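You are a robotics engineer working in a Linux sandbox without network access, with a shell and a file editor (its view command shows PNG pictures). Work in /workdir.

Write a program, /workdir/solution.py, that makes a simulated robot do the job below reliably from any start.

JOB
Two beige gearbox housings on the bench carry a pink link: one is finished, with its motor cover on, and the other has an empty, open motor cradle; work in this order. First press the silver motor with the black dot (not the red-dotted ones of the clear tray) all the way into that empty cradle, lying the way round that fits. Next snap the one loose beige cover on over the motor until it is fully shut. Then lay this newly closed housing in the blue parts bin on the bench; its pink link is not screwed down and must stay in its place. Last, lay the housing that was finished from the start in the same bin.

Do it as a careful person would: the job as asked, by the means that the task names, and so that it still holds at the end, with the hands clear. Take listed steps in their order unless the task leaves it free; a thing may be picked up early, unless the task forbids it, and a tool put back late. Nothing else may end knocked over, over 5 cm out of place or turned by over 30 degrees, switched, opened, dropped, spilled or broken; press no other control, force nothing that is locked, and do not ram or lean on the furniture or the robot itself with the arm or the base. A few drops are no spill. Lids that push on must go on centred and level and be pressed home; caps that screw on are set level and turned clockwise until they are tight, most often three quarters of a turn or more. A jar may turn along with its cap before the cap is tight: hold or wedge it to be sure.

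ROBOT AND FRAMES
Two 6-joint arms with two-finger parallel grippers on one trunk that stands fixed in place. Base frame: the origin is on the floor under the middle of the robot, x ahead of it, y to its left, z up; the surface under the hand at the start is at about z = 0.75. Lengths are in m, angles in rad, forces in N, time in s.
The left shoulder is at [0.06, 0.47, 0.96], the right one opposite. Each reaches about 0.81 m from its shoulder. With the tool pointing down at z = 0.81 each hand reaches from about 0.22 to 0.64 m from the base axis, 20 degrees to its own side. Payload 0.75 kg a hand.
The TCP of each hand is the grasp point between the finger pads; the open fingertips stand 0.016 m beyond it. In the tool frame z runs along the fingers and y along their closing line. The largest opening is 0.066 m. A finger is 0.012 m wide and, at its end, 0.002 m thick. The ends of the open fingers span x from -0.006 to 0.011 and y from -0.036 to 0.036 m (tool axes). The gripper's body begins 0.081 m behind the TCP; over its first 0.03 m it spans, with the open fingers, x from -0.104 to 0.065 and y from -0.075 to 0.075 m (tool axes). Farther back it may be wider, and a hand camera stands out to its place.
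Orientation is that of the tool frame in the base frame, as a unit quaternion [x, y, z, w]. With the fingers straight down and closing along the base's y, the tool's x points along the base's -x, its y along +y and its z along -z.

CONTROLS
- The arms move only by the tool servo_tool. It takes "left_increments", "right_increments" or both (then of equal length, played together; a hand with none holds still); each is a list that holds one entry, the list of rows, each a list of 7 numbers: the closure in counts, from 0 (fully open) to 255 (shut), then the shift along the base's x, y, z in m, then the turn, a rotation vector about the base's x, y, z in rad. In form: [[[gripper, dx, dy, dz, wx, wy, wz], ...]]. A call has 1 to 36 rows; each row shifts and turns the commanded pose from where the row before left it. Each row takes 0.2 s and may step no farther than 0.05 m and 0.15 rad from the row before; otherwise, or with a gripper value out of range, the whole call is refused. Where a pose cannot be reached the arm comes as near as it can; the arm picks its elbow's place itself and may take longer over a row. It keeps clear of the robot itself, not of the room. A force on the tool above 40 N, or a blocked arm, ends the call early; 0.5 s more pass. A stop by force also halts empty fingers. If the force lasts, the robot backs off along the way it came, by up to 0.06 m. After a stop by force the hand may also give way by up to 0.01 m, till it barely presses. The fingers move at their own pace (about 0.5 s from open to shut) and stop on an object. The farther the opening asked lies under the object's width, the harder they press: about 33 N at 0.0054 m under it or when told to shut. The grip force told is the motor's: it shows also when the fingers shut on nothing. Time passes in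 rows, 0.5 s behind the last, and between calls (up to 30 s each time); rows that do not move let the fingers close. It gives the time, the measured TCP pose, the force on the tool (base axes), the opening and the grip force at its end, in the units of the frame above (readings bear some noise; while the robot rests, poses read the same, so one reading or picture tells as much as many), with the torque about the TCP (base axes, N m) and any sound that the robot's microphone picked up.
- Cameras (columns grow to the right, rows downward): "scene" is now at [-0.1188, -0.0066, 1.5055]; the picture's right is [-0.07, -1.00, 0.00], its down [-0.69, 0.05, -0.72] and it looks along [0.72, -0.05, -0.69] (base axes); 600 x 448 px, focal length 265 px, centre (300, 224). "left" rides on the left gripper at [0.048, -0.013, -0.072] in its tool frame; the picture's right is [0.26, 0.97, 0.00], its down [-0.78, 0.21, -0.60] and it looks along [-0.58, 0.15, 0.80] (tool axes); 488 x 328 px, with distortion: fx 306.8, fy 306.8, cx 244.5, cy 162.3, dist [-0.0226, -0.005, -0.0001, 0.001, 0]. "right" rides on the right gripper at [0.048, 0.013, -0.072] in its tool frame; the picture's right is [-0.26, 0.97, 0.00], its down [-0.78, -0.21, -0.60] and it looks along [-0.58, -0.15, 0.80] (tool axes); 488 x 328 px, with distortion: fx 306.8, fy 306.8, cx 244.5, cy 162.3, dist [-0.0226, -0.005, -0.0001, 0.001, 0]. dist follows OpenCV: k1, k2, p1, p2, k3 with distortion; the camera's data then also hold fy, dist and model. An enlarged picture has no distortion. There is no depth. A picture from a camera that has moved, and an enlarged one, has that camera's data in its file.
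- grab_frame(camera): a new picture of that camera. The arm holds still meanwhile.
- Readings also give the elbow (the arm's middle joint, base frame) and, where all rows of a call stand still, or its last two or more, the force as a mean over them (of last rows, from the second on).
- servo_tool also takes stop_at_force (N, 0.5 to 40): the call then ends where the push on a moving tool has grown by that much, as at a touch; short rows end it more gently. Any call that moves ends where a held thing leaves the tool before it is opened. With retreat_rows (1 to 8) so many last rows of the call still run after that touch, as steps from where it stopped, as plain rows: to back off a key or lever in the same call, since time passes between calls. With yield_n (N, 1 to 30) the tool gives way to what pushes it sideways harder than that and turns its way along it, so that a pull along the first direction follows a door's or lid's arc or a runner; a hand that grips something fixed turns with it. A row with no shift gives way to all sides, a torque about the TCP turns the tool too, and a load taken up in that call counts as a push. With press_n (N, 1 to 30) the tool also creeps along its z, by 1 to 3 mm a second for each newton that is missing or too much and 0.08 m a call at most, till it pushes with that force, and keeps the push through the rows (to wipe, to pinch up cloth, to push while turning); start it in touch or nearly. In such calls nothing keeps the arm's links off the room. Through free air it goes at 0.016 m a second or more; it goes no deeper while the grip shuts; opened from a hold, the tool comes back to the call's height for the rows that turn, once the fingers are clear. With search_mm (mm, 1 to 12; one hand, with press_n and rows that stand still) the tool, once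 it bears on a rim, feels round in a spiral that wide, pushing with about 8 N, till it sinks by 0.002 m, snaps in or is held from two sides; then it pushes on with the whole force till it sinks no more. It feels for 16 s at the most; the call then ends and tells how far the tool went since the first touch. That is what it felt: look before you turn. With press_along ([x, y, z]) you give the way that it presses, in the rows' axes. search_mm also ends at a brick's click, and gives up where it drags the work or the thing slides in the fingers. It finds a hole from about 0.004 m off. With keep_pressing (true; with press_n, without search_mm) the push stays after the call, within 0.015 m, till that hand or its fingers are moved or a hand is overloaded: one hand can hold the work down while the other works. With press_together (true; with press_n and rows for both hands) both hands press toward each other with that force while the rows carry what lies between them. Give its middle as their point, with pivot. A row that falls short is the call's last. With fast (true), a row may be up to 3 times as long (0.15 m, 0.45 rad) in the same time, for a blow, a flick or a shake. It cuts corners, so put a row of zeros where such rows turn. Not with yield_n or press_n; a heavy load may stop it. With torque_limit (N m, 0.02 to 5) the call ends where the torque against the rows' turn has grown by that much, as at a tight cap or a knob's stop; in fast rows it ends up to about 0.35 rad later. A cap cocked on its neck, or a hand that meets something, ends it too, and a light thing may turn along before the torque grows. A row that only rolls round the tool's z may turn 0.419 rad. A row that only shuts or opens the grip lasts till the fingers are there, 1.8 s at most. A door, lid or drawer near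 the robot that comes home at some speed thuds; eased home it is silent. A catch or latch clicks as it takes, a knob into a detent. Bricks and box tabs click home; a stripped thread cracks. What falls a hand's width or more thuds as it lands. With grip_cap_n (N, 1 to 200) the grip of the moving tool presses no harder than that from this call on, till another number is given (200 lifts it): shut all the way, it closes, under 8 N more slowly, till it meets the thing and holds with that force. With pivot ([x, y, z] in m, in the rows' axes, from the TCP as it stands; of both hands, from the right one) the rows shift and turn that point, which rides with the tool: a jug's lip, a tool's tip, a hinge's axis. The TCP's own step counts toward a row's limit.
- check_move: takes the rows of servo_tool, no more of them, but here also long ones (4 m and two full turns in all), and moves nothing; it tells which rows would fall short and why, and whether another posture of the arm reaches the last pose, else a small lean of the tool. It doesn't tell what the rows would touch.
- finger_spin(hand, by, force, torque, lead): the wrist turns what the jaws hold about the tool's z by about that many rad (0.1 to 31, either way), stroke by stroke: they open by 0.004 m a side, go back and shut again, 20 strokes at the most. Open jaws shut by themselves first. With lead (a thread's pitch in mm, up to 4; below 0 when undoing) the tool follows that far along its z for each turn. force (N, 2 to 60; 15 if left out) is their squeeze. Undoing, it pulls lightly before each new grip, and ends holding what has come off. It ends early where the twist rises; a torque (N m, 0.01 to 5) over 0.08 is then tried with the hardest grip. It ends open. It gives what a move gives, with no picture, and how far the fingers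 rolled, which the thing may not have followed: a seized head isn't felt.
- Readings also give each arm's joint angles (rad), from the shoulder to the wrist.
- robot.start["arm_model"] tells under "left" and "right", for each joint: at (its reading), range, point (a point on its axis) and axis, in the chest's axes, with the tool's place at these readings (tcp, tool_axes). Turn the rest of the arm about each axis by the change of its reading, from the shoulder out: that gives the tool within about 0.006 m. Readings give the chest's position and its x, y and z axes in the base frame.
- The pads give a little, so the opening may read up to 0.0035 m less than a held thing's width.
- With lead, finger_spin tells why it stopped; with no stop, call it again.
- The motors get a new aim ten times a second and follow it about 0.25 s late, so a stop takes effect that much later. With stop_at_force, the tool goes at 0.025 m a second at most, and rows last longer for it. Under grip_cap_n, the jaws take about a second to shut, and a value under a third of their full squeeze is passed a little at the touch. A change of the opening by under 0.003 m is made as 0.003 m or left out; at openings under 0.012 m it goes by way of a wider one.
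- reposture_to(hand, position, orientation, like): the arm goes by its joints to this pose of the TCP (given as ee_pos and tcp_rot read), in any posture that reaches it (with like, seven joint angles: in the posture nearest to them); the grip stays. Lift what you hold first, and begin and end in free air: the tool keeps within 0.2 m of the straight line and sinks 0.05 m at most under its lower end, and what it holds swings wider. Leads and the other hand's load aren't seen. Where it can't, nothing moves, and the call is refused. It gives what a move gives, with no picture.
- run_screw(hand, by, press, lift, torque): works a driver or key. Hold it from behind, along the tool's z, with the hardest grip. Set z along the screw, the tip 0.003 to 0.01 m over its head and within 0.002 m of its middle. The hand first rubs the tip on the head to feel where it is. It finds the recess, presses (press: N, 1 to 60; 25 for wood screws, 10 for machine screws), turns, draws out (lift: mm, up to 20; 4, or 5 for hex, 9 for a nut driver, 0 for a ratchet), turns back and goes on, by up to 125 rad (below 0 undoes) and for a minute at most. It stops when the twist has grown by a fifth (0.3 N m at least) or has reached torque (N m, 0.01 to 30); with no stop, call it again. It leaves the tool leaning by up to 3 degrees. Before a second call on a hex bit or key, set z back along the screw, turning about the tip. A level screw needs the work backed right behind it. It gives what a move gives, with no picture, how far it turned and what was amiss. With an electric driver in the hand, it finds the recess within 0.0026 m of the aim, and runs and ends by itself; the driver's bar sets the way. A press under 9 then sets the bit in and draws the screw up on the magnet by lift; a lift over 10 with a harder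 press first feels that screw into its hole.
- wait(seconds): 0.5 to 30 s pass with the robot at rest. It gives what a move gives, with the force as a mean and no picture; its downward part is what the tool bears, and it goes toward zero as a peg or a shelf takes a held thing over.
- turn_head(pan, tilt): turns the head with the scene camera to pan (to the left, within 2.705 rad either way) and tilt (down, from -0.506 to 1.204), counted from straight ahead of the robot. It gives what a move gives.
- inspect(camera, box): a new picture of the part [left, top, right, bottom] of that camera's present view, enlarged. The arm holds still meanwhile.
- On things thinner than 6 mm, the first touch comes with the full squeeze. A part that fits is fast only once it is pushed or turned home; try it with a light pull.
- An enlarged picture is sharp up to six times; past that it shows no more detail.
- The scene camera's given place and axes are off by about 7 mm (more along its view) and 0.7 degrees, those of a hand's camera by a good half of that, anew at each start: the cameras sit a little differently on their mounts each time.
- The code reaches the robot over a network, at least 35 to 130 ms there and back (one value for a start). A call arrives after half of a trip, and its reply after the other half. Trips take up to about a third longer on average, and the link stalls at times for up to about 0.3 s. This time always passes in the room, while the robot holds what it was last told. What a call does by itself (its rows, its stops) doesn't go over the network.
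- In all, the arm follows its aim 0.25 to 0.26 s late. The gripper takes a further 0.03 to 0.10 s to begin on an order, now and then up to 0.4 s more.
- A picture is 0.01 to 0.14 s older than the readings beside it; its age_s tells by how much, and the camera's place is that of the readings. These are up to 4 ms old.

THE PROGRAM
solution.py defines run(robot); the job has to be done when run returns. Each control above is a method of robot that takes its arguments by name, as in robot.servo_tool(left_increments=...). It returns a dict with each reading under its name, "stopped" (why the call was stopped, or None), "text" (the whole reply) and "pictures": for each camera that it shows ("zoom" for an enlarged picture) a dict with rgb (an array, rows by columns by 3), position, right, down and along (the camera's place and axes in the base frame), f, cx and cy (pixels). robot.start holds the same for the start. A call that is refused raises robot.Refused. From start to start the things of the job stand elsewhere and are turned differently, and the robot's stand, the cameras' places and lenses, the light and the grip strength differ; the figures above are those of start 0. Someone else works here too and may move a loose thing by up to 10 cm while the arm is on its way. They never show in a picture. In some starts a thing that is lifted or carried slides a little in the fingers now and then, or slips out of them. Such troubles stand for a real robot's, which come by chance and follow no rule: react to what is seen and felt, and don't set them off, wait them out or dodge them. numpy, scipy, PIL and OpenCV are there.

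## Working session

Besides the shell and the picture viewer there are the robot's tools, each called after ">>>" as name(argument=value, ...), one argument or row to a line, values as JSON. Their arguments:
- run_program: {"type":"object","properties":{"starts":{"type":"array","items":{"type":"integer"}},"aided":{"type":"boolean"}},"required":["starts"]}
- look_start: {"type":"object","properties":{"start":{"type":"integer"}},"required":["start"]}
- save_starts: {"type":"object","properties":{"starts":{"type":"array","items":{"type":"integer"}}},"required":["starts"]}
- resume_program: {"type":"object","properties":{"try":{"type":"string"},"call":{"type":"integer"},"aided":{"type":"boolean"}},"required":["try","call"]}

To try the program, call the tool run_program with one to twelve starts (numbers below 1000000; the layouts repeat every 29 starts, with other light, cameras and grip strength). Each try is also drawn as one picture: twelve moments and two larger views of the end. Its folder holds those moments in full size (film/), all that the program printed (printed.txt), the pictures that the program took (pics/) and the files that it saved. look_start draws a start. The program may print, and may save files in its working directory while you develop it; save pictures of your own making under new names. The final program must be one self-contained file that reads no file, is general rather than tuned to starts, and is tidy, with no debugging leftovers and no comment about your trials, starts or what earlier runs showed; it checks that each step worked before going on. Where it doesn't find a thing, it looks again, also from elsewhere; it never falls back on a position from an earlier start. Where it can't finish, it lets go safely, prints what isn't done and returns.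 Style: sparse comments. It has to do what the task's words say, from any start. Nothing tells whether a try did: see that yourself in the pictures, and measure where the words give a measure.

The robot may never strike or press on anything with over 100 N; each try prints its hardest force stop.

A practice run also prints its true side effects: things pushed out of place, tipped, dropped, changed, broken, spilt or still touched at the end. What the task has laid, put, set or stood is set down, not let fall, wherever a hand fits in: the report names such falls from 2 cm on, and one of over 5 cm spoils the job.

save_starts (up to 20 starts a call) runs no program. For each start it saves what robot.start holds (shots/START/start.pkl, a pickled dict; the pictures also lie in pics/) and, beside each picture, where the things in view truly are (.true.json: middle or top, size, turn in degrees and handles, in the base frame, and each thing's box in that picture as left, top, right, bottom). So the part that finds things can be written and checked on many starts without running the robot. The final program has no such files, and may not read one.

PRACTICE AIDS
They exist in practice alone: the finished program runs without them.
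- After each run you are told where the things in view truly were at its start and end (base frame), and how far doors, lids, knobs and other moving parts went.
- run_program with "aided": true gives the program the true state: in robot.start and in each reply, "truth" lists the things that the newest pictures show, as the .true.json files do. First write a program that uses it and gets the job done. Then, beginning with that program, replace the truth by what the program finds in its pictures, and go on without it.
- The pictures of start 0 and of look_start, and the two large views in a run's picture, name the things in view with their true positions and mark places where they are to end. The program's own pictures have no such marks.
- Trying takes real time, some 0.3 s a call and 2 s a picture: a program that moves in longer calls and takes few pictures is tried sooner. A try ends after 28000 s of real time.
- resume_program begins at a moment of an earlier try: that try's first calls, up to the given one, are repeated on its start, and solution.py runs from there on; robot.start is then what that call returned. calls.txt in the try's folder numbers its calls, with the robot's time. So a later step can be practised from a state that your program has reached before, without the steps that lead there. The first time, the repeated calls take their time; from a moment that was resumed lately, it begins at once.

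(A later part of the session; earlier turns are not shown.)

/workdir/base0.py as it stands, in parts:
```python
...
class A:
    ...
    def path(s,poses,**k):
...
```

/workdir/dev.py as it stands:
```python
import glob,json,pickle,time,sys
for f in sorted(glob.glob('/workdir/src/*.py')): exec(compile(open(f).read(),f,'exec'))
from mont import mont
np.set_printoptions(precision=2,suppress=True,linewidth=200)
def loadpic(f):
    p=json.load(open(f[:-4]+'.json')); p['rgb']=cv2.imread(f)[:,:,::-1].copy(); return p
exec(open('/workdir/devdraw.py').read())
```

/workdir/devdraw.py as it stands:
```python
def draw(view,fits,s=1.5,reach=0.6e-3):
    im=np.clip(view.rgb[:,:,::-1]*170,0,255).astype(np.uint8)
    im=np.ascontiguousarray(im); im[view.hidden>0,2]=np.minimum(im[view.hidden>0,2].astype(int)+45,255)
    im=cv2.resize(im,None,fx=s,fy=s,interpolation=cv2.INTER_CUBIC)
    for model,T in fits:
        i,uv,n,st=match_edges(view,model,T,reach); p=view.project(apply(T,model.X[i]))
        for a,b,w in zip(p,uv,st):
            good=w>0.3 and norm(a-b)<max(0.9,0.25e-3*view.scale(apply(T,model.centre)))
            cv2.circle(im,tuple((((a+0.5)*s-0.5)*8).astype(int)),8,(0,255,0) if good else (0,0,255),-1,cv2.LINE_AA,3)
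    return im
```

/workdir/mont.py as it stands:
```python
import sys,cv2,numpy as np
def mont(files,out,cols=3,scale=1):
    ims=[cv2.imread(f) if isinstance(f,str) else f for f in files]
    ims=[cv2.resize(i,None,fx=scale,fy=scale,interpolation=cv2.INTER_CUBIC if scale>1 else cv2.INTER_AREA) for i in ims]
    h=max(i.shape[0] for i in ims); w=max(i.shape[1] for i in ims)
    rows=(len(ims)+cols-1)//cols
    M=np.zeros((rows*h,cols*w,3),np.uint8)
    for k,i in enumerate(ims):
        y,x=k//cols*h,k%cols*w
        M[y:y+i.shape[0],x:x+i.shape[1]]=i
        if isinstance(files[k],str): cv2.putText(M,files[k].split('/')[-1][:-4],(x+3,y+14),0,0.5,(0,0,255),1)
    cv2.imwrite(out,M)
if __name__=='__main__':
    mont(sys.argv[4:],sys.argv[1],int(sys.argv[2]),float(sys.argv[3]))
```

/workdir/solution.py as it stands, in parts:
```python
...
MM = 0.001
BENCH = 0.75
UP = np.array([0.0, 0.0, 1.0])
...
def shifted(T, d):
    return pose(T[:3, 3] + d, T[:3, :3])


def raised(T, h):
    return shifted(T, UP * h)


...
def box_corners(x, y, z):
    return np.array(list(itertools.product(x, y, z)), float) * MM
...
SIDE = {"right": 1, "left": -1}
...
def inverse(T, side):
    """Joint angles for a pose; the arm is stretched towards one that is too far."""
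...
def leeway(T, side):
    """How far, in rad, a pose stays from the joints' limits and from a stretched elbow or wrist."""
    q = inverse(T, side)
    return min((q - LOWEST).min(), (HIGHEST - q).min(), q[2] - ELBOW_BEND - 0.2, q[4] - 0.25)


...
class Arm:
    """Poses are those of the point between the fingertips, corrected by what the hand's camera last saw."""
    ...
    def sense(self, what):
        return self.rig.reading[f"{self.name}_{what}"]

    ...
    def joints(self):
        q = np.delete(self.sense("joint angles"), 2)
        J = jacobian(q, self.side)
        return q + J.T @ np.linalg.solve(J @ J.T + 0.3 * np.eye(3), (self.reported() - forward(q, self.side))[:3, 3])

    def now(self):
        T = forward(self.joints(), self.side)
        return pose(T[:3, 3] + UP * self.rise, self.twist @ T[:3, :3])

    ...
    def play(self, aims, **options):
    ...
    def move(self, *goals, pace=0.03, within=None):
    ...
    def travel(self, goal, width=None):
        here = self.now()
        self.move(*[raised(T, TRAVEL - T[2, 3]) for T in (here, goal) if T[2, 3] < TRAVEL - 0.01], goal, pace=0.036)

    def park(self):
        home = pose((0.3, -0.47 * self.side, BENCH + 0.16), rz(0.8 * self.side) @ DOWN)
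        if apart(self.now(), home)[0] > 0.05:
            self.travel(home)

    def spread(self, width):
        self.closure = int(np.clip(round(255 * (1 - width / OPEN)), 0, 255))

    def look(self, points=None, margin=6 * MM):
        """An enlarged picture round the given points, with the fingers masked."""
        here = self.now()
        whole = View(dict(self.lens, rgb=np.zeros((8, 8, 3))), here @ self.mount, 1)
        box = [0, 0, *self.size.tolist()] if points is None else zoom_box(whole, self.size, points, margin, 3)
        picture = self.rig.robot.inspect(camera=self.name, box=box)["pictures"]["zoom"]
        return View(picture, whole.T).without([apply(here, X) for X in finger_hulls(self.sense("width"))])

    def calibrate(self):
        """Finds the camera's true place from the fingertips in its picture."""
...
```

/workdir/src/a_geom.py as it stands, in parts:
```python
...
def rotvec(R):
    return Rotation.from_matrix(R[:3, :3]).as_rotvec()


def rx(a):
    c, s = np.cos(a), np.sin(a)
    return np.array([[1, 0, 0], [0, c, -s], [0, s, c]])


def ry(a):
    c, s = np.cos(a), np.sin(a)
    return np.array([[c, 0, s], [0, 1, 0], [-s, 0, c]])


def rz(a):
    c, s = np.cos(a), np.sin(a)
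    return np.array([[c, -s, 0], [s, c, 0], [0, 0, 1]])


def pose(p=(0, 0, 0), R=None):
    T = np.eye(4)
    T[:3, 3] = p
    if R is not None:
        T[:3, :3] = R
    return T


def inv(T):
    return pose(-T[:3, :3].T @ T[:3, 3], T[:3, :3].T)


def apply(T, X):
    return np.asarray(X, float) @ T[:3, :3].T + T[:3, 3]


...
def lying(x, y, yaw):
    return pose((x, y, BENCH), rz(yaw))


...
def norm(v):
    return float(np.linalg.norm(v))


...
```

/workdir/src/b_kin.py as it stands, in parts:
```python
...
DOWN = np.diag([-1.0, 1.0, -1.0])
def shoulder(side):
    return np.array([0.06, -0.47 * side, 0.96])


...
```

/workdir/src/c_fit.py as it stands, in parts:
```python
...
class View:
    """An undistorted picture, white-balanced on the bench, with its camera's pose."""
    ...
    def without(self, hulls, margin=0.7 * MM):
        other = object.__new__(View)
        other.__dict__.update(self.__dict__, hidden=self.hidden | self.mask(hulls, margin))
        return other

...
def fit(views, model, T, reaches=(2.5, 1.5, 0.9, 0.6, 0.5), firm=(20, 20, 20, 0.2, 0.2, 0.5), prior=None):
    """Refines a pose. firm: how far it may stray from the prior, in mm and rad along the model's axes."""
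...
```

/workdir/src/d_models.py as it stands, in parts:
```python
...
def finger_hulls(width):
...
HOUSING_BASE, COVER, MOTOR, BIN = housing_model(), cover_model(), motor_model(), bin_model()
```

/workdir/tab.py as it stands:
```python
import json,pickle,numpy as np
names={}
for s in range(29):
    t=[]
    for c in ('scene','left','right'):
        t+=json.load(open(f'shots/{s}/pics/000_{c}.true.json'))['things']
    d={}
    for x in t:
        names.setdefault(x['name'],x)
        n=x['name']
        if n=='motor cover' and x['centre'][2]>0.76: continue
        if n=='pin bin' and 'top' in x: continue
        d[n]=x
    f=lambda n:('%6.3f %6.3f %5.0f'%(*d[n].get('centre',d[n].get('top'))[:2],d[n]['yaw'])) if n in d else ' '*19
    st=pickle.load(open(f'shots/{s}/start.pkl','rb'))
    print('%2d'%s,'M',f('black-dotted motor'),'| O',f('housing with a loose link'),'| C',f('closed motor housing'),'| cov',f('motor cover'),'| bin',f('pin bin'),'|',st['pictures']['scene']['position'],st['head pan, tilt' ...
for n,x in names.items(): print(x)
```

```bash
cd /workdir && python3 tab.py | cut -c1-420; ls runs runs/011_start6 start0/pics
```

```text
 0 M  0.434 -0.024  -151 | O  0.330 -0.137   120 | C  0.340  0.121   122 | cov  0.470  0.100    90 | bin  0.619  0.084    -8 | [-0.1188 -0.0066  1.5055] [-0.075, 0.761] [0.0001, -0.0001, 0.9602] [0.75, 0.765]
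 1 M  0.249 -0.078   157 | O  0.366 -0.139     1 | C  0.316  0.220   -80 | cov  0.370  0.100    90 | bin  0.520 -0.010    90 | [-0.1315  0.0019  1.4876] [0.026, 0.979] [-0.0001, 0.0001, 0.9599] [0.75, 0.765]
 2 M  0.374  0.051  -110 | O  0.264 -0.122   163 | C  0.258  0.227  -110 | cov  0.420  0.150    90 | bin  0.570  0.089   -87 | [-0.1327  0.017   1.4883] [0.225, 0.969] [-0.0001, -0.0, 0.9601] [0.75, 0.765]
 3 M  0.428 -0.084  -148 | O  0.348 -0.165   -11 | C  0.292  0.073    27 | cov  0.420  0.050    90 | bin  0.570 -0.060    90 | [-0.1372  0.0142  1.483 ] [0.201, 1.04] [-0.0, -0.0002, 0.9599] [0.75, 0.765]
 4 M  0.357  0.087   142 | O  0.362 -0.093   116 | C  0.391  0.292    76 | cov  0.420  0.100    90 | bin  0.575  0.035    11 | [-0.1231 -0.0099  1.4991] [-0.117, 0.834] [0.0001, 0.0, 0.9599] [0.75, 0.765]
 5 M  0.321  0.016    16 | O  0.262 -0.172  -132 | C  0.278  0.245   -62 | cov  0.420  0.100    90 | bin  0.555  0.052  -169 | [-1.262e-01 -1.000e-03  1.494e+00] [-0.014, 0.897] [-0.0001, 0.0001, 0.9599] [0.75, 0.765]
 6 M  0.231 -0.066  -134 | O  0.282 -0.254   -19 | C  0.342  0.238    96 | cov  0.370  0.050    90 | bin  0.542  0.018   178 | [-0.1275  0.0092  1.4929] [0.115, 0.909] [0.0, 0.0001, 0.9601] [0.75, 0.765]
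 7 M  0.309  0.007   110 | O  0.287 -0.102    54 | C  0.285  0.276  -167 | cov  0.370  0.100    90 | bin  0.520 -0.010    90 | [-0.1298 -0.002   1.4895] [-0.026, 0.953] [0.0002, 0.0001, 0.96] [0.75, 0.765]
 8 M  0.290 -0.114     8 | O  0.328 -0.223   130 | C  0.283  0.198   -27 | cov  0.420  0.050    90 | bin  0.570 -0.060    90 | [-0.1204 -0.0146  1.5044] [-0.168, 0.771] [0.0001, -0.0002, 0.9599] [0.75, 0.765]
 9 M  0.449  0.001    86 | O  0.255 -0.031  -160 | C  0.409  0.352   136 | cov  0.420  0.150    90 | bin  0.572  0.073   174 | [-0.1265  0.0237  1.4984] [0.286, 0.843] [-0.0001, -0.0, 0.96] [0.75, 0.765]
10 M  0.284 -0.031   -57 | O  0.225 -0.126   174 | C  0.310  0.316  -145 | cov  0.370  0.100    90 | bin  0.520 -0.010    90 | [-0.1421  0.0148  1.4787] [0.225, 1.103] [-0.0, 0.0001, 0.9601] [0.75, 0.765]
11 M  0.433 -0.057    68 | O  0.383 -0.237   173 | C  0.288  0.271  -126 | cov  0.420  0.100    90 | bin  0.571  0.067   176 | [-1.2420e-01  8.0000e-04  1.4967e+00] [0.01, 0.864] [0.0001, -0.0001, 0.9601] [0.75, 0.765]
12 M  0.282  0.095    47 | O  0.296 -0.083    44 | C  0.239  0.301  -161 | cov  0.370  0.150    90 | bin  0.526  0.079   -10 | [-0.1378  0.0026  1.4811] [0.038, 1.068] [0.0001, 0.0, 0.96] [0.75, 0.765]
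13 M  0.373 -0.120   -75 | O  0.278 -0.206   128 | C  0.309  0.141   150 | cov  0.420  0.050    90 | bin  0.570 -0.060    90 | [-0.1361  0.0179  1.4848] [0.248, 1.014] [-0.0001, -0.0001, 0.9599] [0.75, 0.765]
14 M  0.406 -0.051   -70 | O  0.288 -0.080    18 | C  0.344  0.238   -97 | cov  0.420  0.100    90 | bin  0.573  0.022   179 | [-0.1299  0.0184  1.4919] [0.234, 0.922] [0.0, 0.0, 0.9598] [0.75, 0.765]
15 M  0.447 -0.157   -34 | O  0.287 -0.162    77 | C  0.324  0.194  -106 | cov  0.420  0.050    90 | bin  0.577 -0.003     5 | [-1.3560e-01  1.1000e-03  1.4832e+00] [0.016, 1.038] [0.0001, 0.0, 0.9601] [0.75, 0.765]
16 M  0.268  0.008  -152 | O  0.346 -0.151    27 | C  0.277  0.187  -155 | cov  0.370  0.100    90 | bin  0.533  0.079  -105 | [-0.1413 -0.0113  1.4788] [-0.171, 1.101] [-0.0, 0.0, 0.96] [0.75, 0.765]
17 M  0.361  0.115  -140 | O  0.323 -0.201  -121 | C  0.360  0.301   151 | cov  0.420  0.100    90 | bin  0.570 -0.010    90 | [-0.1292  0.0199  1.4932] [0.25, 0.904] [0.0, -0.0001, 0.9601] [0.75, 0.765]
18 M  0.341  0.013    52 | O  0.303 -0.189   -65 | C  0.322  0.256     3 | cov  0.420  0.050    90 | bin  0.570 -0.060    90 | [-0.1293  0.0257  1.4952] [0.319, 0.881] [0.0002, 0.0, 0.96] [0.75, 0.765]
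19 M  0.383 -0.065   -10 | O  0.287 -0.118   100 | C  0.257  0.264   160 | cov  0.370  0.050    90 | bin  0.517 -0.006    86 | [-0.1405  0.0219  1.4818] [0.318, 1.058] [0.0001, 0.0, 0.9598] [0.75, 0.765]
20 M  0.408  0.042   116 | O  0.282 -0.025    30 | C  0.329  0.171   175 | cov  0.420  0.100    90 | bin  0.570 -0.010    90 | [-0.1375  0.0301  1.4877] [0.408, 0.976] [0.0001, -0.0, 0.96] [0.75, 0.765]
21 M  0.280 -0.028    80 | O  0.275 -0.138   171 | C  0.308  0.105   179 | cov  0.370  0.050    90 | bin  0.520 -0.060    90 | [-0.1241  0.0076  1.4972] [0.093, 0.855] [0.0, -0.0002, 0.9601] [0.75, 0.765]
22 M  0.320  0.082   -92 | O  0.235 -0.152  -169 | C  0.335  0.187  -100 | cov  0.370  0.050    90 | bin  0.520 -0.060    90 | [-0.127   0.0145  1.4945] [0.18, 0.89] [-0.0001, -0.0001, 0.96] [0.75, 0.765]
23 M  0.308 -0.014   116 | O  0.267 -0.153    75 | C  0.236  0.202    11 | cov  0.370  0.100    90 | bin  0.520 -0.010    90 | [-0.1296  0.0186  1.4923] [0.236, 0.916] [0.0, -0.0001, 0.96] [0.75, 0.765]
24 M  0.330  0.086   -75 | O  0.334 -0.091   173 | C  0.301  0.362   -26 | cov  0.370  0.150    90 | bin  0.520  0.040    90 | [-1.2390e-01 -8.0000e-04  1.4971e+00] [-0.009, 0.857] [0.0001, 0.0002, 0.9599] [0.75, 0.765]
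25 M  0.456 -0.067  -118 | O  0.337 -0.122    58 | C  0.398  0.065   -11 | cov  0.470  0.000    90 | bin  0.620 -0.110    90 | [-0.121  -0.0228  1.5067] [-0.258, 0.747] [0.0002, -0.0, 0.96] [0.75, 0.765]
26 M  0.442  0.004   -68 | O  0.358 -0.111    99 | C  0.318  0.217  -135 | cov  0.420  0.150    90 | bin  0.574  0.083   168 | [-0.1302 -0.0034  1.489 ] [-0.044, 0.958] [-0.0001, 0.0, 0.96] [0.75, 0.765]
27 M  0.367 -0.021   -44 | O  0.377 -0.185  -140 | C  0.400  0.320    95 | cov  0.420  0.150    90 | bin  0.563  0.077   -91 | [-0.1262  0.0247  1.4991] [0.297, 0.834] [0.0001, -0.0001, 0.96] [0.75, 0.765]
28 M  0.379  0.014    -3 | O  0.296 -0.113   -67 | C  0.319  0.054    -2 | cov  0.420  0.050    90 | bin  0.570 -0.060    90 | [-0.134   0.0063  1.4803] [0.086, 1.037] [-0.0, -0.0001, 0.96] [0.75, 0.765]
{'name': 'black-dotted motor', 'centre': [0.434, -0.024, 0.757], 'size': [0.02, 0.037, 0.015], 'yaw': -151.0, 'tilt': 0, 'foot_top_z': [0.75, 0.765], 'box': [294, 266, 304, 274]}
{'name': 'motor cradle of the housing with a loose link', 'top': [0.306, -0.169, 0.752], 'size': [0.02, 0.038], 'yaw': 120.0}
{'name': 'housing with a loose link', 'centre': [0.33, -0.137, 0.761], 'size': [0.057, 0.12, 0.022], 'yaw': 120.0, 'tilt': 0, 'foot_top_z': [0.75, 0.772], 'box': [319, 276, 354, 313]}
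{'name': 'pin bin', 'top': [0.619, 0.084, 0.754], 'size': [0.13, 0.18], 'yaw': -8.0}
{'name': 'closed motor housing', 'centre': [0.34, 0.121, 0.761], 'size': [0.057, 0.12, 0.022], 'yaw': 122.0, 'tilt': 0, 'foot_top_z': [0.75, 0.772], 'box': [239, 278, 271, 315]}
{'name': 'motor cover', 'centre': [0.306, 0.096, 0.767], 'size': [0.056, 0.037, 0.012], 'yaw': 122.0, 'tilt': 0, 'foot_top_z': [0.76, 0.773], 'box': [252, 296, 272, 314]}
{'name': 'bare housing', 'centre': [0.611, 0.246, 0.761], 'size': [0.057, 0.12, 0.022], 'yaw': 81.0, 'tilt': 0, 'foot_top_z': [0.75, 0.772], 'box': [216, 225, 233, 251]}
{'name': 'reject dish', 'centre': [0.59, -0.165, 0.762], 'size': [0.1, 0.07, 0.025], 'yaw': 90.0, 'tilt': 0, 'foot_top_z': [0.75, 0.775], 'box': [318, 226, 346, 243]}
{'name': 'screw tray', 'centre': [0.665, 0.375, 0.758], 'size': [0.15, 0.11, 0.016], 'yaw': 93.0, 'tilt': 0, 'foot_top_z': [0.75, 0.766], 'box': [173, 218, 214, 242]}
{'name': 'marker pen', 'centre': [0.66, -0.17, 0.759], 'size': [0.135, 0.02, 0.018], 'yaw': 102.0, 'tilt': 0, 'foot_top_z': [0.75, 0.768], 'box': [314, 219, 347, 228]}
{'name': 'crank link', 'centre': [0.335, 0.209, 0.767], 'size': [0.028, 0.019, 0.003], 'yaw': -80.0, 'tilt': 0, 'foot_top_z': [0.765, 0.768]}
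{'name': 'washer-head screw', 'centre': [0.332, 0.219, 0.766], 'size': [0.006, 0.006, 0.009], 'yaw': -80.0, 'tilt': 0, 'foot_top_z': [0.761, 0.77]}
{'name': 'toy motor', 'centre': [0.349, 0.241, 0.759], 'size': [0.02, 0.037, 0.015], 'yaw': -80.0, 'tilt': 0, 'foot_top_z': [0.752, 0.767]}
{'name': 'parts scale', 'centre': [0.545, -0.42, 0.759], 'size': [0.17, 0.22, 0.018], 'yaw': 90.0, 'tilt': 0, 'foot_top_z': [0.75, 0.768], 'box': [426, 185, 494, 242]}
{'name': 'parts scale tare button', 'centre': [0.681, -0.365, 0.769], 'handles': [[0.681, -0.365, 0.771]], 'moves': 'slides', 'axis': [0.0, 0.0, -1.0], 'now': -0.0, 'shut_open': [0.0, 0.002]}
{'name': 'steel pin', 'centre': [0.59, 0.395, 0.755], 'size': [0.02, 0.002, 0.002], 'yaw': 100.0, 'tilt': 0, 'foot_top_z': [0.754, 0.756]}
runs:
003_start0
004_start0
005_start7
006_start7
007_start7
008_start7
009_start7
010_start0
010_start1
010_start10
010_start17
010_start2
010_start22
010_start24
010_start25
010_start3
010_start4
010_start6
010_start9
011_start10
011_start25
011_start4
011_start6

runs/011_start6:
calls.txt
film
film.png
log.pkl
pics
printed.txt
solution.py

start0/pics:
000_left.json
000_left.png
000_right.json
000_right.png
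000_scene.json
000_scene.png
```

View /workdir/start0/pics/000_scene.png

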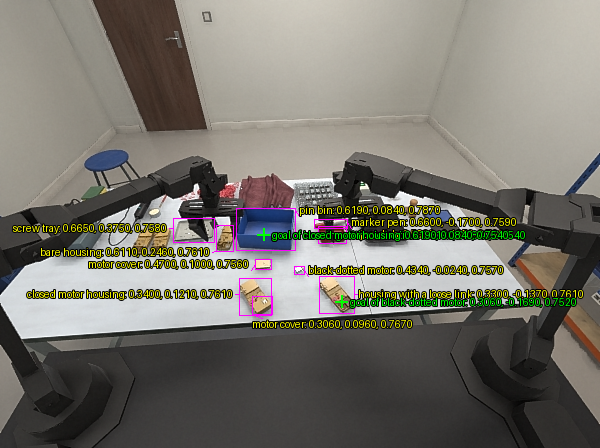

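```bash
mkdir -p /workdir/dv && cd /workdir && cat > dv/lay.py <<'EOF'
import json,numpy as np
def layout(s):
    t=[]
    for c in ('scene','left','right'):
        t+=json.load(open(f'/workdir/shots/{s}/pics/000_{c}.true.json'))['things']
    d={}
    for x in t:
        n=x['name']
        if n=='motor cover' and x['centre'][2]>0.76: continue
        if n=='pin bin' and 'top' in x and n in d: continue
        d[n]=x
    return d
def xyy(x):
    return (*x.get('centre',x.get('top'))[:2],np.radians(x['yaw']))
EOF
cat > dv/binbf.py <<'EOF'
import sys; sys.path.insert(0,'/workdir'); sys.path.insert(0,'/workdir/dv')
from dev import *
from lay import *
# hand edge samples in tip frame (mm)
def finger_pts(w):
    P=[]
    for L in np.r_[np.arange(0,97,4)]:
        hw=min(5+0.3*L,29); t=min(2.3+0.34*L,25.5)
        for s in(-1,1):
            for e in(-1,1): P.append((e*hw,s*(w/2+t),-L))
    return np.array(P)
FP=finger_pts(58)
HB=np.array(list(itertools.product((-26,26),(-60,60),(0,22))),float); HB=np.vstack([HB,[[31.5,-43,15],[31.5,26,15]]])
def grip(y,tilt,flip):
    # tool y along object x
    R=rx(tilt)@rz(np.pi/2+np.pi*flip)@DOWN
    return pose((0,y,4+5*abs(np.sin(tilt))),R)
U,V=np.meshgrid(np.arange(-48,49,3.),np.arange(-72,73,3.)); U=U.ravel(); V=V.ravel()
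OR=[]
for yaw in np.radians(np.arange(0,360,15)):
  for roll in np.radians(np.arange(-25,26,5)):
    for y in(-12,-52):
      for tilt in np.radians(np.arange(-35,36,5)):
        for flip in(0,1):
          G=grip(y,tilt,flip)
          if G[2,0]<-0.27: continue   # camera side low only for small tilts
          for drop in (0,12):
            H=pose((0,0,4+drop+26*abs(np.sin(roll))),rz(yaw)@ry(roll)); T=H@G
            P=np.vstack([apply(T,FP),apply(H,HB)]); Q=P[P[:,2]<75+5]
            lo,hi=Q[:,:2].min(0),Q[:,:2].max(0)
            m=np.minimum.reduce([U+lo[0]+72,72-U-hi[0],V+lo[1]+97,97-V-hi[1]])
            # body plane over rim
            z=T[:3,2]; p=T[:3,3]-97*z
            gx=-z[0]/z[2]; gy=-z[1]/z[2]
            ok=m>=3
            if not ok.any(): continue
            u,v=U[ok],V[ok]; m=m[ok]
            B=apply(T,np.array([(x,yy,-97) for x in np.arange(-40,21,10) for yy in np.arange(-75,76,10)]+[(x,yy,-112) for x in np.arange(-110,-39,8) for yy in(-30,0,30)]+[(x,yy,-85) for x in(37,48,60) for yy in(-25,0,25)]))
            B=B[B[:,2]<80]
            if len(B):
                d=np.maximum(np.abs(B[None,:,0]+u[:,None])-73.5,np.abs(B[None,:,1]+v[:,None])-98.5)
                m=np.minimum(m,np.maximum(np.abs(d)-6,B[None,:,2]-75).min(1))
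            k=m>=3
            if k.any(): OR.append(dict(yaw=yaw,roll=roll,y=y,tilt=tilt,flip=flip,drop=drop,T=T,H=H,u=u[k],v=v[k],m=m[k],low=P[P[:,2]<4+23+4][:,:2]))
print(len(OR),sum(len(o['u']) for o in OR))
pickle.dump(OR,open('/workdir/dv/OR.pkl','wb'))
EOF
time python3 dv/binbf.py
```

```text
10692 913766
real	0m3.502s
user	0m3.510s
sys	0m0.144s
```

```bash
cd /workdir && cat > dv/binbf2.py <<'EOF'
import sys; sys.path.insert(0,'/workdir'); sys.path.insert(0,'/workdir/dv')
from dev import *
from lay import *
OR=pickle.load(open('dv/OR.pkl','rb'))
REACH=float(sys.argv[1]); PULL=float(sys.argv[2]); MARG=float(sys.argv[3])
def cands(bx,by,byaw):
    Rb=rz(byaw); out=[]
    for k,o in enumerate(OR):
        T=o['T']; w=T[:3,3]-T[:3,:3]@[2.5,0,216]
        W=(np.column_stack([o['u']+w[0],o['v']+w[1],np.full(len(o['u']),w[2])])@Rb.T)+[bx*1e3,by*1e3,750]
        for side in(1,-1):
            r=np.linalg.norm(W-shoulder(side)*1e3,axis=1); i=np.flatnonzero((r<REACH)&(o['m']>=MARG))
            if len(i): out.append(np.column_stack([np.full(len(i),k),np.full(len(i),side),o['u'][i],o['v'][i],o['m'][i],r[i]]))
    return np.vstack(out) if out else np.zeros((0,6))
roll=np.degrees([abs(o['roll']) for o in OR]); drop=np.array([o['drop'] for o in OR]); gy=np.array([o['y'] for o in OR]); yaw=np.array([o['yaw'] for o in OR]); tilt=np.degrees([o['tilt'] for o in OR])
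LOW=np.array([np.vstack([o['low'],np.tile(o['low'][:1],(60-len(o['low']),1))]) for o in OR])
for s in range(29):
    bx,by,byaw=xyy(layout(s)['pin bin']); bx-=PULL
    C=cands(bx,by,byaw); k=C[:,0].astype(int)
    c1=roll[k]*2+drop[k]*3+(gy[k]<-20)*10-np.minimum(C[:,4],10); c2=roll[k]+drop[k]*1.5+(gy[k]<-20)*8-np.minimum(C[:,4],10)
    key=np.column_stack([np.round(np.degrees(yaw[k])),C[:,2],C[:,3]]); o=np.argsort(c1); _,ix=np.unique(key[o],axis=0,return_index=True); first=o[np.sort(ix)]
    best=None
    # separating axis on first's x axis only
    for yw in np.unique(yaw[k[first]]):
        f=first[yaw[k[first]]==yw]; ax=np.array([np.cos(yw),np.sin(yw)])
        pr=LOW@ax; lo=pr.min(1)[k]+C[:,2:4]@ax; hi=pr.max(1)[k]+C[:,2:4]@ax
        p=C[f,2:4]@ax
        for sign,e,h in((1,lo,31.5),(-1,-hi,26)):
            o=np.argsort(-e); cm=np.minimum.accumulate(c2[o]); 
            n=np.searchsorted(-e[o],-(sign*p+h+MARG))
            tot=np.where(n>0,c1[f]+cm[np.maximum(n-1,0)],1e9); j=tot.argmin()
            if tot[j]<1e8 and (best is None or tot[j]<best[0]): best=(tot[j],f[j],o[:n[j]][c2[o[:n[j]]].argmin()])
    d=lambda i:'%s yaw%4.0f uv%4.0f%4.0f g%d tilt%4.0f roll%3.0f drop%2d m%2.0f'%('R' if C[i,1]>0 else 'L',np.degrees(yaw[k[i]]),C[i,2],C[i,3],gy[k[i]],tilt[k[i]],roll[k[i]],drop[k[i]],C[i,4])
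    print('%2d (%.3f %.3f %4.0f)'%(s,bx,by,np.degrees(byaw)), len(C), 'none' if best is None else '%4.0f | %s | %s'%(best[0],d(best[1]),d(best[2])))
EOF
time python3 dv/binbf2.py 598 0 5
```

```text
 0 (0.619 0.084   -8) 3017   10 | L yaw  90 uv  -3  36 g-12 tilt -25 roll  0 drop 0 m 6 | L yaw  75 uv   0 -36 g-12 tilt -30 roll  5 drop12 m 7
 1 (0.520 -0.010   90) 71821   -3 | L yaw  90 uv  -3  36 g-12 tilt  20 roll  0 drop 0 m 7 | R yaw  75 uv   0 -45 g-12 tilt -25 roll 10 drop 0 m 6
 2 (0.570 0.089  -87) 99751  -11 | L yaw 270 uv   0 -33 g-12 tilt   5 roll  0 drop 0 m10 | L yaw 105 uv   0  45 g-12 tilt -25 roll  5 drop 0 m 7
 3 (0.570 -0.060   90) 46004    4 | R yaw  90 uv   0  33 g-12 tilt -20 roll  0 drop 0 m10 | R yaw  90 uv   6 -54 g-12 tilt -25 roll 20 drop 0 m 6
 4 (0.575 0.035   11) 13259   19 | L yaw  90 uv  -3  33 g-12 tilt -25 roll  0 drop 0 m 9 | L yaw 255 uv   0 -48 g-12 tilt  25 roll 15 drop12 m 5
 5 (0.555 0.052 -169) 63079    1 | L yaw 270 uv   0 -30 g-12 tilt -20 roll  0 drop 0 m12 | L yaw 270 uv  -3  54 g-12 tilt -20 roll 20 drop 0 m 9
 6 (0.542 0.018  178) 29612    0 | L yaw 270 uv   3 -39 g-12 tilt -20 roll  5 drop 0 m 9 | R yaw  90 uv  -6  30 g-12 tilt  20 roll  5 drop 0 m 6
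 7 (0.520 -0.010   90) 71821   -3 | L yaw  90 uv  -3  36 g-12 tilt  20 roll  0 drop 0 m 7 | R yaw  75 uv   0 -45 g-12 tilt -25 roll 10 drop 0 m 6
 8 (0.570 -0.060   90) 46004    4 | R yaw  90 uv   0  33 g-12 tilt -20 roll  0 drop 0 m10 | R yaw  90 uv   6 -54 g-12 tilt -25 roll 20 drop 0 m 6
 9 (0.572 0.073  174) 46363  -12 | L yaw 270 uv   0 -36 g-12 tilt -25 roll  0 drop 0 m 6 | L yaw 270 uv   6  36 g-12 tilt -25 roll  0 drop 0 m 6
10 (0.520 -0.010   90) 71821   -3 | L yaw  90 uv  -3  36 g-12 tilt  20 roll  0 drop 0 m 7 | R yaw  75 uv   0 -45 g-12 tilt -25 roll 10 drop 0 m 6
11 (0.571 0.067  176) 41126  -11 | L yaw 270 uv   0 -33 g-12 tilt -15 roll  0 drop 0 m 9 | L yaw 255 uv   0  45 g-12 tilt -25 roll  5 drop 0 m 7
12 (0.526 0.079  -10) 221091  -13 | L yaw 255 uv   0 -39 g-12 tilt  10 roll  0 drop 0 m 7 | L yaw  90 uv  -3  36 g-12 tilt   0 roll  0 drop 0 m 7
13 (0.570 -0.060   90) 46004    4 | R yaw  90 uv   0  33 g-12 tilt -20 roll  0 drop 0 m10 | R yaw  90 uv   6 -54 g-12 tilt -25 roll 20 drop 0 m 6
14 (0.573 0.022  179) 4484   19 | L yaw 270 uv   3 -33 g-12 tilt -25 roll  0 drop 0 m 9 | L yaw  75 uv   0  51 g-12 tilt  25 roll 15 drop12 m 5
15 (0.577 -0.003    5) 922   47 | R yaw 270 uv   6 -36 g-12 tilt  25 roll  0 drop12 m 6 | L yaw  90 uv  -6  30 g-12 tilt -30 roll  5 drop12 m 6
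16 (0.533 0.079 -105) 209171  -11 | L yaw 270 uv   0 -33 g-12 tilt   0 roll  0 drop 0 m10 | L yaw 105 uv   0  45 g-12 tilt -25 roll  5 drop 0 m 7
17 (0.570 -0.010   90) 3971   63 | R yaw  90 uv   3 -18 g-12 tilt -25 roll 20 drop 0 m 5 | L yaw  90 uv   0   9 g-12 tilt  15 roll 20 drop12 m10
18 (0.570 -0.060   90) 46004    4 | R yaw  90 uv   0  33 g-12 tilt -20 roll  0 drop 0 m10 | R yaw  90 uv   6 -54 g-12 tilt -25 roll 20 drop 0 m 6
19 (0.517 -0.006   86) 77194   -6 | L yaw  90 uv   0  33 g-12 tilt  15 roll  0 drop 0 m10 | R yaw  75 uv   0 -48 g-12 tilt -25 roll 10 drop 0 m 6
20 (0.570 -0.010   90) 3971   63 | R yaw  90 uv   3 -18 g-12 tilt -25 roll 20 drop 0 m 5 | L yaw  90 uv   0   9 g-12 tilt  15 roll 20 drop12 m10
21 (0.520 -0.060   90) 188707  -13 | R yaw  90 uv   0  36 g-12 tilt   0 roll  0 drop 0 m 7 | R yaw 270 uv   3 -36 g-12 tilt  20 roll  0 drop 0 m 7
22 (0.520 -0.060   90) 188707  -13 | R yaw  90 uv   0  36 g-12 tilt   0 roll  0 drop 0 m 7 | R yaw 270 uv   3 -36 g-12 tilt  20 roll  0 drop 0 m 7
23 (0.520 -0.010   90) 71821   -3 | L yaw  90 uv  -3  36 g-12 tilt  20 roll  0 drop 0 m 7 | R yaw  75 uv   0 -45 g-12 tilt -25 roll 10 drop 0 m 6
24 (0.520 0.040   90) 127108  -11 | L yaw  90 uv   0  33 g-12 tilt   0 roll  0 drop 0 m10 | L yaw 285 uv   0 -45 g-12 tilt -25 roll  5 drop 0 m 7
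25 (0.620 -0.110   90) 27088   17 | R yaw  90 uv   0  33 g-12 tilt -25 roll  0 drop 0 m10 | R yaw  75 uv   0 -42 g-12 tilt -30 roll 15 drop12 m 6
26 (0.574 0.083  168) 53070  -13 | L yaw  90 uv   3  36 g-12 tilt  15 roll  0 drop 0 m 7 | L yaw  90 uv   3 -36 g-12 tilt   5 roll  0 drop 0 m 6
27 (0.563 0.077  -91) 95688   -6 | L yaw 270 uv   0 -33 g-12 tilt  15 roll  0 drop 0 m10 | L yaw 105 uv   0  48 g-12 tilt -25 roll 10 drop 0 m 6
28 (0.570 -0.060   90) 46004    4 | R yaw  90 uv   0  33 g-12 tilt -20 roll  0 drop 0 m10 | R yaw  90 uv   6 -54 g-12 tilt -25 roll 20 drop 0 m 6
real	0m24.608s
user	0m24.129s
sys	0m0.206s
```

```bash
cd /workdir && cat > exp2.py <<'EOF'


class Rig:
    def __init__(self, robot):
        self.robot, self.reading = robot, robot.start
        self.arms=[Arm(self,n) for n in SIDE]
    def call(self, control, **arguments):
        self.reading = getattr(self.robot, control)(**arguments)
        return self.reading
def run(robot):
    import pickle,time
    rig=Rig(robot); out={'truth':robot.start.get('truth'),'pics':[]}
    a,b=rig.arms
    a.calibrate(); b.park()
    rig.call('turn_head',pan=0.0,tilt=0.85)
    t=[t for t in out['truth'] if t['name']=='pin bin'][-1]; print(t)
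    c=np.array(t.get('centre',t.get('top')))
    def snap():
        v=a.look(); out['pics'].append((a.now(),a.mount,v.rgb*v.white,v.f,v.c,a.sense('width')))
        r=robot.grab_frame(camera='scene'); print([ (x['centre'],x['yaw'],x['tilt']) for x in r['truth'] if x['name']=='pin bin' and 'centre' in x], a.now()[:3,3].round(4), a.sense('force'), a.sense('width'))
    G=pose((c[0]-0.0985,c[1]-0.02,BENCH+0.058),rx(0.15)@rz(-np.pi/2)@DOWN)
    print(leeway(G,1),leeway(G@pose(R=rz(np.pi)),1))
    if leeway(G,1)<leeway(G@pose(R=rz(np.pi)),1): G=G@pose(R=rz(np.pi))
    a.spread(0.04); a.travel(raised(G,0.05)); snap()
    a.move(G,within=0.002); snap()
    a.spread(0); a.play([a.aim]*6,grip_cap_n=8); snap()
    G2=shifted(G,(-0.10,-0.03,0))
    a.move(G2,pace=0.012); snap()
    a.move(G,pace=0.012); snap()
    a.spread(0.03); a.play([a.aim]*2); a.move(raised(G,0.06)); snap()
    pickle.dump(out,open('log.pkl','wb'))
EOF
cat src/*.py exp2.py > solution.py
```

```text
(no output)
```

>>> run_program(
  starts=[17],
  aided=true,
)

```text
start 17: the program ran to its end; ended at 29 s after 22 calls; force stops 0; side effects: none; picture: runs/012_start17/film.png
truly, at the start (base frame, m): black-dotted motor middle [0.361, 0.115, 0.757], turned -140.0 degrees; motor cradle of the housing with a loose link top [0.361, -0.206, 0.752], turned -121.0 degrees; housing with a loose link middle [0.323, -0.201, 0.761], turned -121.0 degrees; pin bin top [0.57, -0.01, 0.754], turned 90.0 degrees; closed motor housing middle [0.36, 0.301, 0.761], turned 151.0 degrees; motor cover middle [0.343, 0.264, 0.767], turned 151.0 degrees; motor cover middle [0.42, 0.1, 0.756], turned 90.0 degrees; toy motor middle [0.357, 0.262, 0.759], turned 151.0 degrees; washer-head screw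 middle [0.35, 0.289, 0.766], turned 151.0 degrees; crank link middle [0.34, 0.294, 0.767], turned 151.0 degrees; crank link middle [0.33, -0.221, 0.767], turned -121.0 degrees; bare housing middle [0.561, 0.246, 0.761], turned 81.0 degrees; pin bin middle [0.57, -0.01, 0.787], turned 90.0 degrees; reject dish middle [0.54, -0.165, 0.762], turned 90.0 degrees
truly, at the end (base frame, m): black-dotted motor middle [0.361, 0.115, 0.757], turned -140.0 degrees; motor cradle of the housing with a loose link top [0.361, -0.206, 0.752], turned -121.0 degrees; housing with a loose link middle [0.323, -0.201, 0.761], turned -121.0 degrees; pin bin top [0.569, -0.011, 0.754], turned 89.0 degrees; closed motor housing middle [0.36, 0.301, 0.761], turned 151.0 degrees; pin bin middle [0.569, -0.011, 0.787], turned 89.0 degrees; motor cover middle [0.42, 0.1, 0.756], turned 90.0 degrees; reject dish middle [0.536, -0.17, 0.762], turned 91.0 degrees; marker pen middle [0.608, -0.178, 0.759], turned 111.0 degrees; crank link middle [0.34, 0.294, 0.767], turned 151.0 degrees; washer-head screw middle [0.35, 0.289, 0.766], turned 151.0 degrees; motor cover middle [0.343, 0.264, 0.767], turned 151.0 degrees; toy motor middle [0.357, 0.262, 0.759], turned 151.0 degrees; bare housing middle [0.559, 0.497, 0.761], turned 94.0 degrees; toy motor middle [0.767, -0.093, 0.772], turned 90.0 degrees; bare housing middle [0.561, 0.246, 0.761], turned 81.0 degrees
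{'name': 'pin bin', 'centre': [0.57, -0.01, 0.787], 'size': [0.15, 0.2, 0.075], 'yaw': 90.0, 'tilt': 0, 'foot_top_z': [0.75, 0.825]}
0.24015798899803742 0.2197847888139628
[([0.57, -0.01, 0.787], 90.0, 0)] [ 0.4694 -0.0344  0.8478] [-2.5, -3.4, -2.5] 0.0399
[([0.57, -0.01, 0.787], 90.0, 0)] [ 0.4714 -0.0308  0.8094] [-4.9, -5.0, -0.7] 0.0399
[([0.569, -0.01, 0.788], 90.0, 0)] [ 0.4707 -0.0304  0.8067] [9.4, 9.8, -0.3] 0.0028
[([0.469, -0.042, 0.788], 89.0, 0)] [ 0.3705 -0.0603  0.8074] [7.2, 9.3, 0.4] 0.0028
[([0.569, -0.011, 0.788], 89.0, 0)] [ 0.4707 -0.0299  0.8081] [-9.2, -7.5, -0.4] 0.0028
[([0.569, -0.011, 0.787], 89.0, 0)] [ 0.4722 -0.0279  0.8674] [-19.5, -17.6, -6.1] 0.0297
```

```bash
cd /workdir && cat mont.py && cat > dv/t1.py <<'EOF'
import sys; sys.path.insert(0,'/workdir')
from dev import *
o=pickle.load(open('runs/012_start17/log.pkl','rb'))
ims=[]
for T,M,rgb,f,c,w in o['pics'][:4]:
    v=View(dict(rgb=rgb,f=f,cx=c[0]+.5,cy=c[1]+.5),T@M).without([apply(T,X) for X in finger_hulls(w)])
    print(rgb.shape)
    B=lying(0.57,-0.01,np.pi/2)
    F=fit([v],BIN,B,(20,12,7,4,2,1.5),(30,30,30,.2,.2,.2)); print(F.score,F.count,F.T[:3,3]*1e3,np.degrees(rotvec(F.T@inv(B))))
    ims.append(draw(v,[(BIN,F.T)],0.9,2e-3))
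cv2.imwrite('v/a.png',np.vstack([np.hstack(ims[:2]),np.hstack(ims[2:])]))
EOF
python3 dv/t1.py
```

```text
import sys,cv2,numpy as np
def mont(files,out,cols=3,scale=1):
    ims=[cv2.imread(f) if isinstance(f,str) else f for f in files]
    ims=[cv2.resize(i,None,fx=scale,fy=scale,interpolation=cv2.INTER_CUBIC if scale>1 else cv2.INTER_AREA) for i in ims]
    h=max(i.shape[0] for i in ims); w=max(i.shape[1] for i in ims)
    rows=(len(ims)+cols-1)//cols
    M=np.zeros((rows*h,cols*w,3),np.uint8)
    for k,i in enumerate(ims):
        y,x=k//cols*h,k%cols*w
        M[y:y+i.shape[0],x:x+i.shape[1]]=i
        if isinstance(files[k],str): cv2.putText(M,files[k].split('/')[-1][:-4],(x+3,y+14),0,0.5,(0,0,255),1)
    cv2.imwrite(out,M)
if __name__=='__main__':
    mont(sys.argv[4:],sys.argv[1],int(sys.argv[2]),float(sys.argv[3]))
(327, 488, 3)
0.9402985074626866 44 [575.04 -21.3  741.73] [ 0.15 -4.06 -0.17]
(327, 488, 3)
0.7183098591549296 47 [572.64 -18.3  745.28] [ 0.42 -2.84 -0.1 ]
(327, 488, 3)
0.28 14 [570.37 -10.12 743.21] [-0.12 -2.16 -0.1 ]
(327, 488, 3)
0.0 8 [570. -10. 750.] [0. 0. 0.]
```

View /workdir/v/a.png

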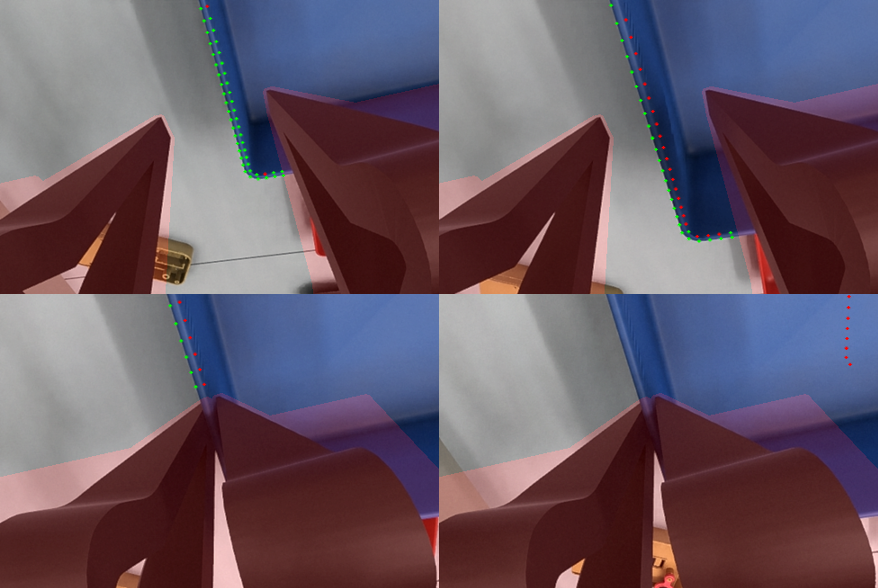

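View /workdir/runs/012_start17/film.png

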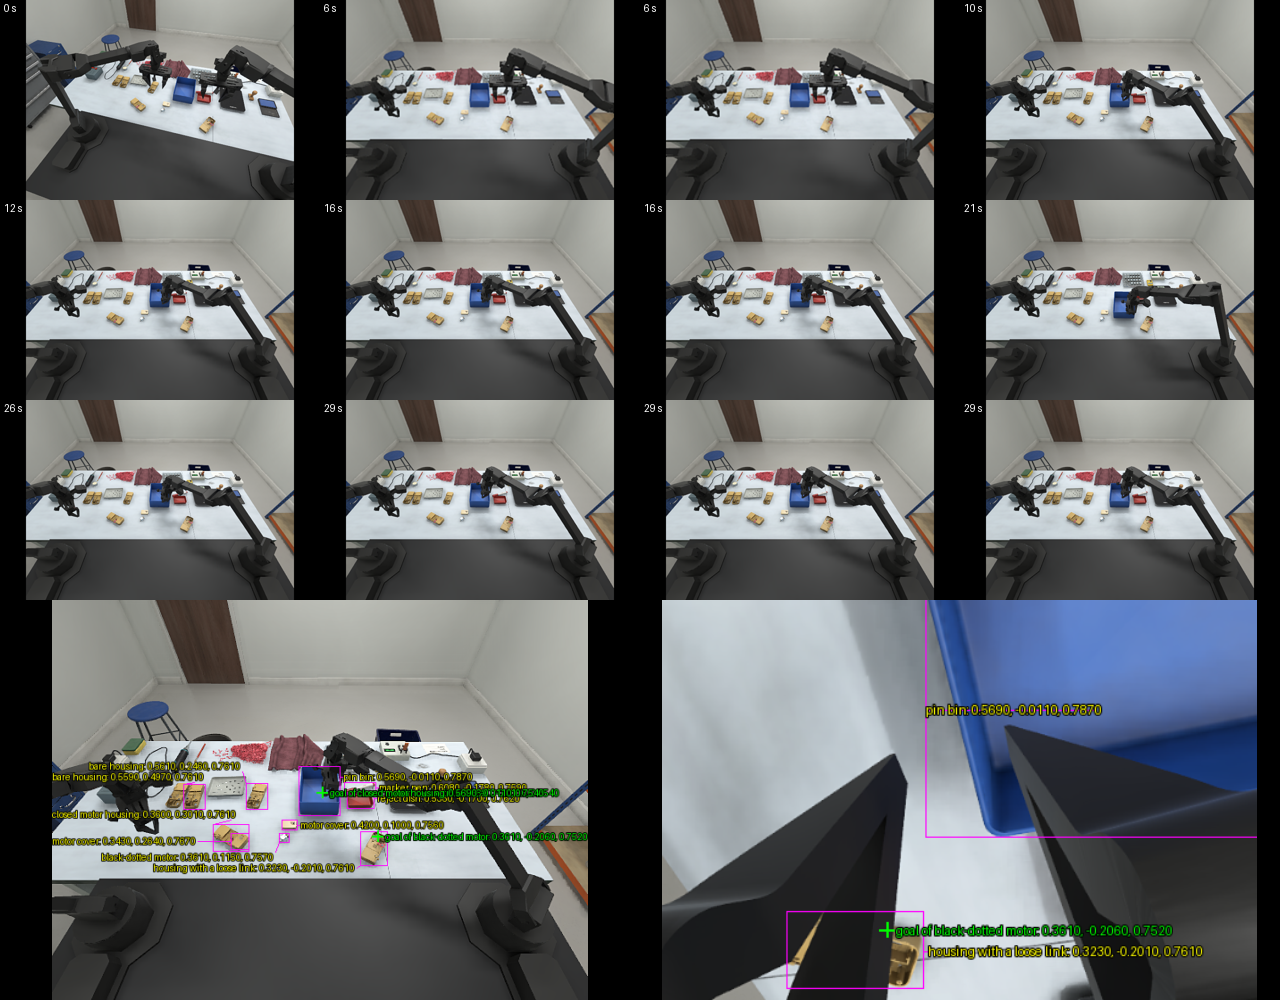

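```bash
cd /workdir && cat > exp3.py <<'EOF'


class Rig:
    def __init__(self, robot):
        self.robot, self.reading = robot, robot.start
        self.arms=[Arm(self,n) for n in SIDE]
    def call(self, control, **arguments):
        self.reading = getattr(self.robot, control)(**arguments)
        return self.reading
def run(robot):
    import pickle,time
    rig=Rig(robot); out={'pics':[],'dyn':[]}
    for a in rig.arms: a.calibrate(); a.park()
    rig.call('turn_head',pan=0.0,tilt=0.85)
    def truth():
        d={}
        for t in robot.grab_frame(camera='scene')['truth']:
            if 'centre' in t and not(t['name']=='motor cover' and t['centre'][2]>0.76): d[t['name']]=lying(*t['centre'][:2],np.radians(t['yaw']))
        return d
    D=truth(); out['truth']=D
    for a in rig.arms:
        for name in (('housing with a loose link' if a.side>0 else 'closed motor housing'),'motor cover','black-dotted motor'):
            S=D[name]@pose((0,20*MM if 'housing' in name else 0,0))
            c=[]
            for k,yaw in enumerate(np.radians(np.arange(0,360,45 if 'housing' in name else 90))):
                for tilt in ([0,0.35,-0.35][k%3],0.3,0,-0.3):
                    T=pose(S[:3,3]+UP*0.055,rz(yaw)@ry(tilt)@DOWN)
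                    if leeway(T,a.side)>0.1 and apply(T,box_corners((-110,65),(-75,75),[-100]))[:,0].min()>0.18 and (name!='motor cover' or tilt>=0 or 1):
                        if apply(T,box_corners((-110,65),(-75,75),[-100]))[:,2].min()>0.84: c.append((inverse(T,a.side)[5],T)); break
            for _,T in sorted(c,key=lambda x:x[0]):
                a.travel(T); a.move(T)
                v=a.look(apply(S,box_corners((-35,35),(-45,45),(0,20))))
                out['pics'].append(dict(arm=a.name,name=name,now=a.now(),q=a.joints(),mount=a.mount,rgb=(v.rgb*v.white).round().astype(np.uint8),f=v.f,cx=v.c[0]+.5,cy=v.c[1]+.5,width=a.sense('width')))
        a.park()
    out['truth2']=truth()
    pickle.dump(out,open('log.pkl','wb'))
EOF
cat src/*.py exp3.py > solution.py
```

```text
(no output)
```

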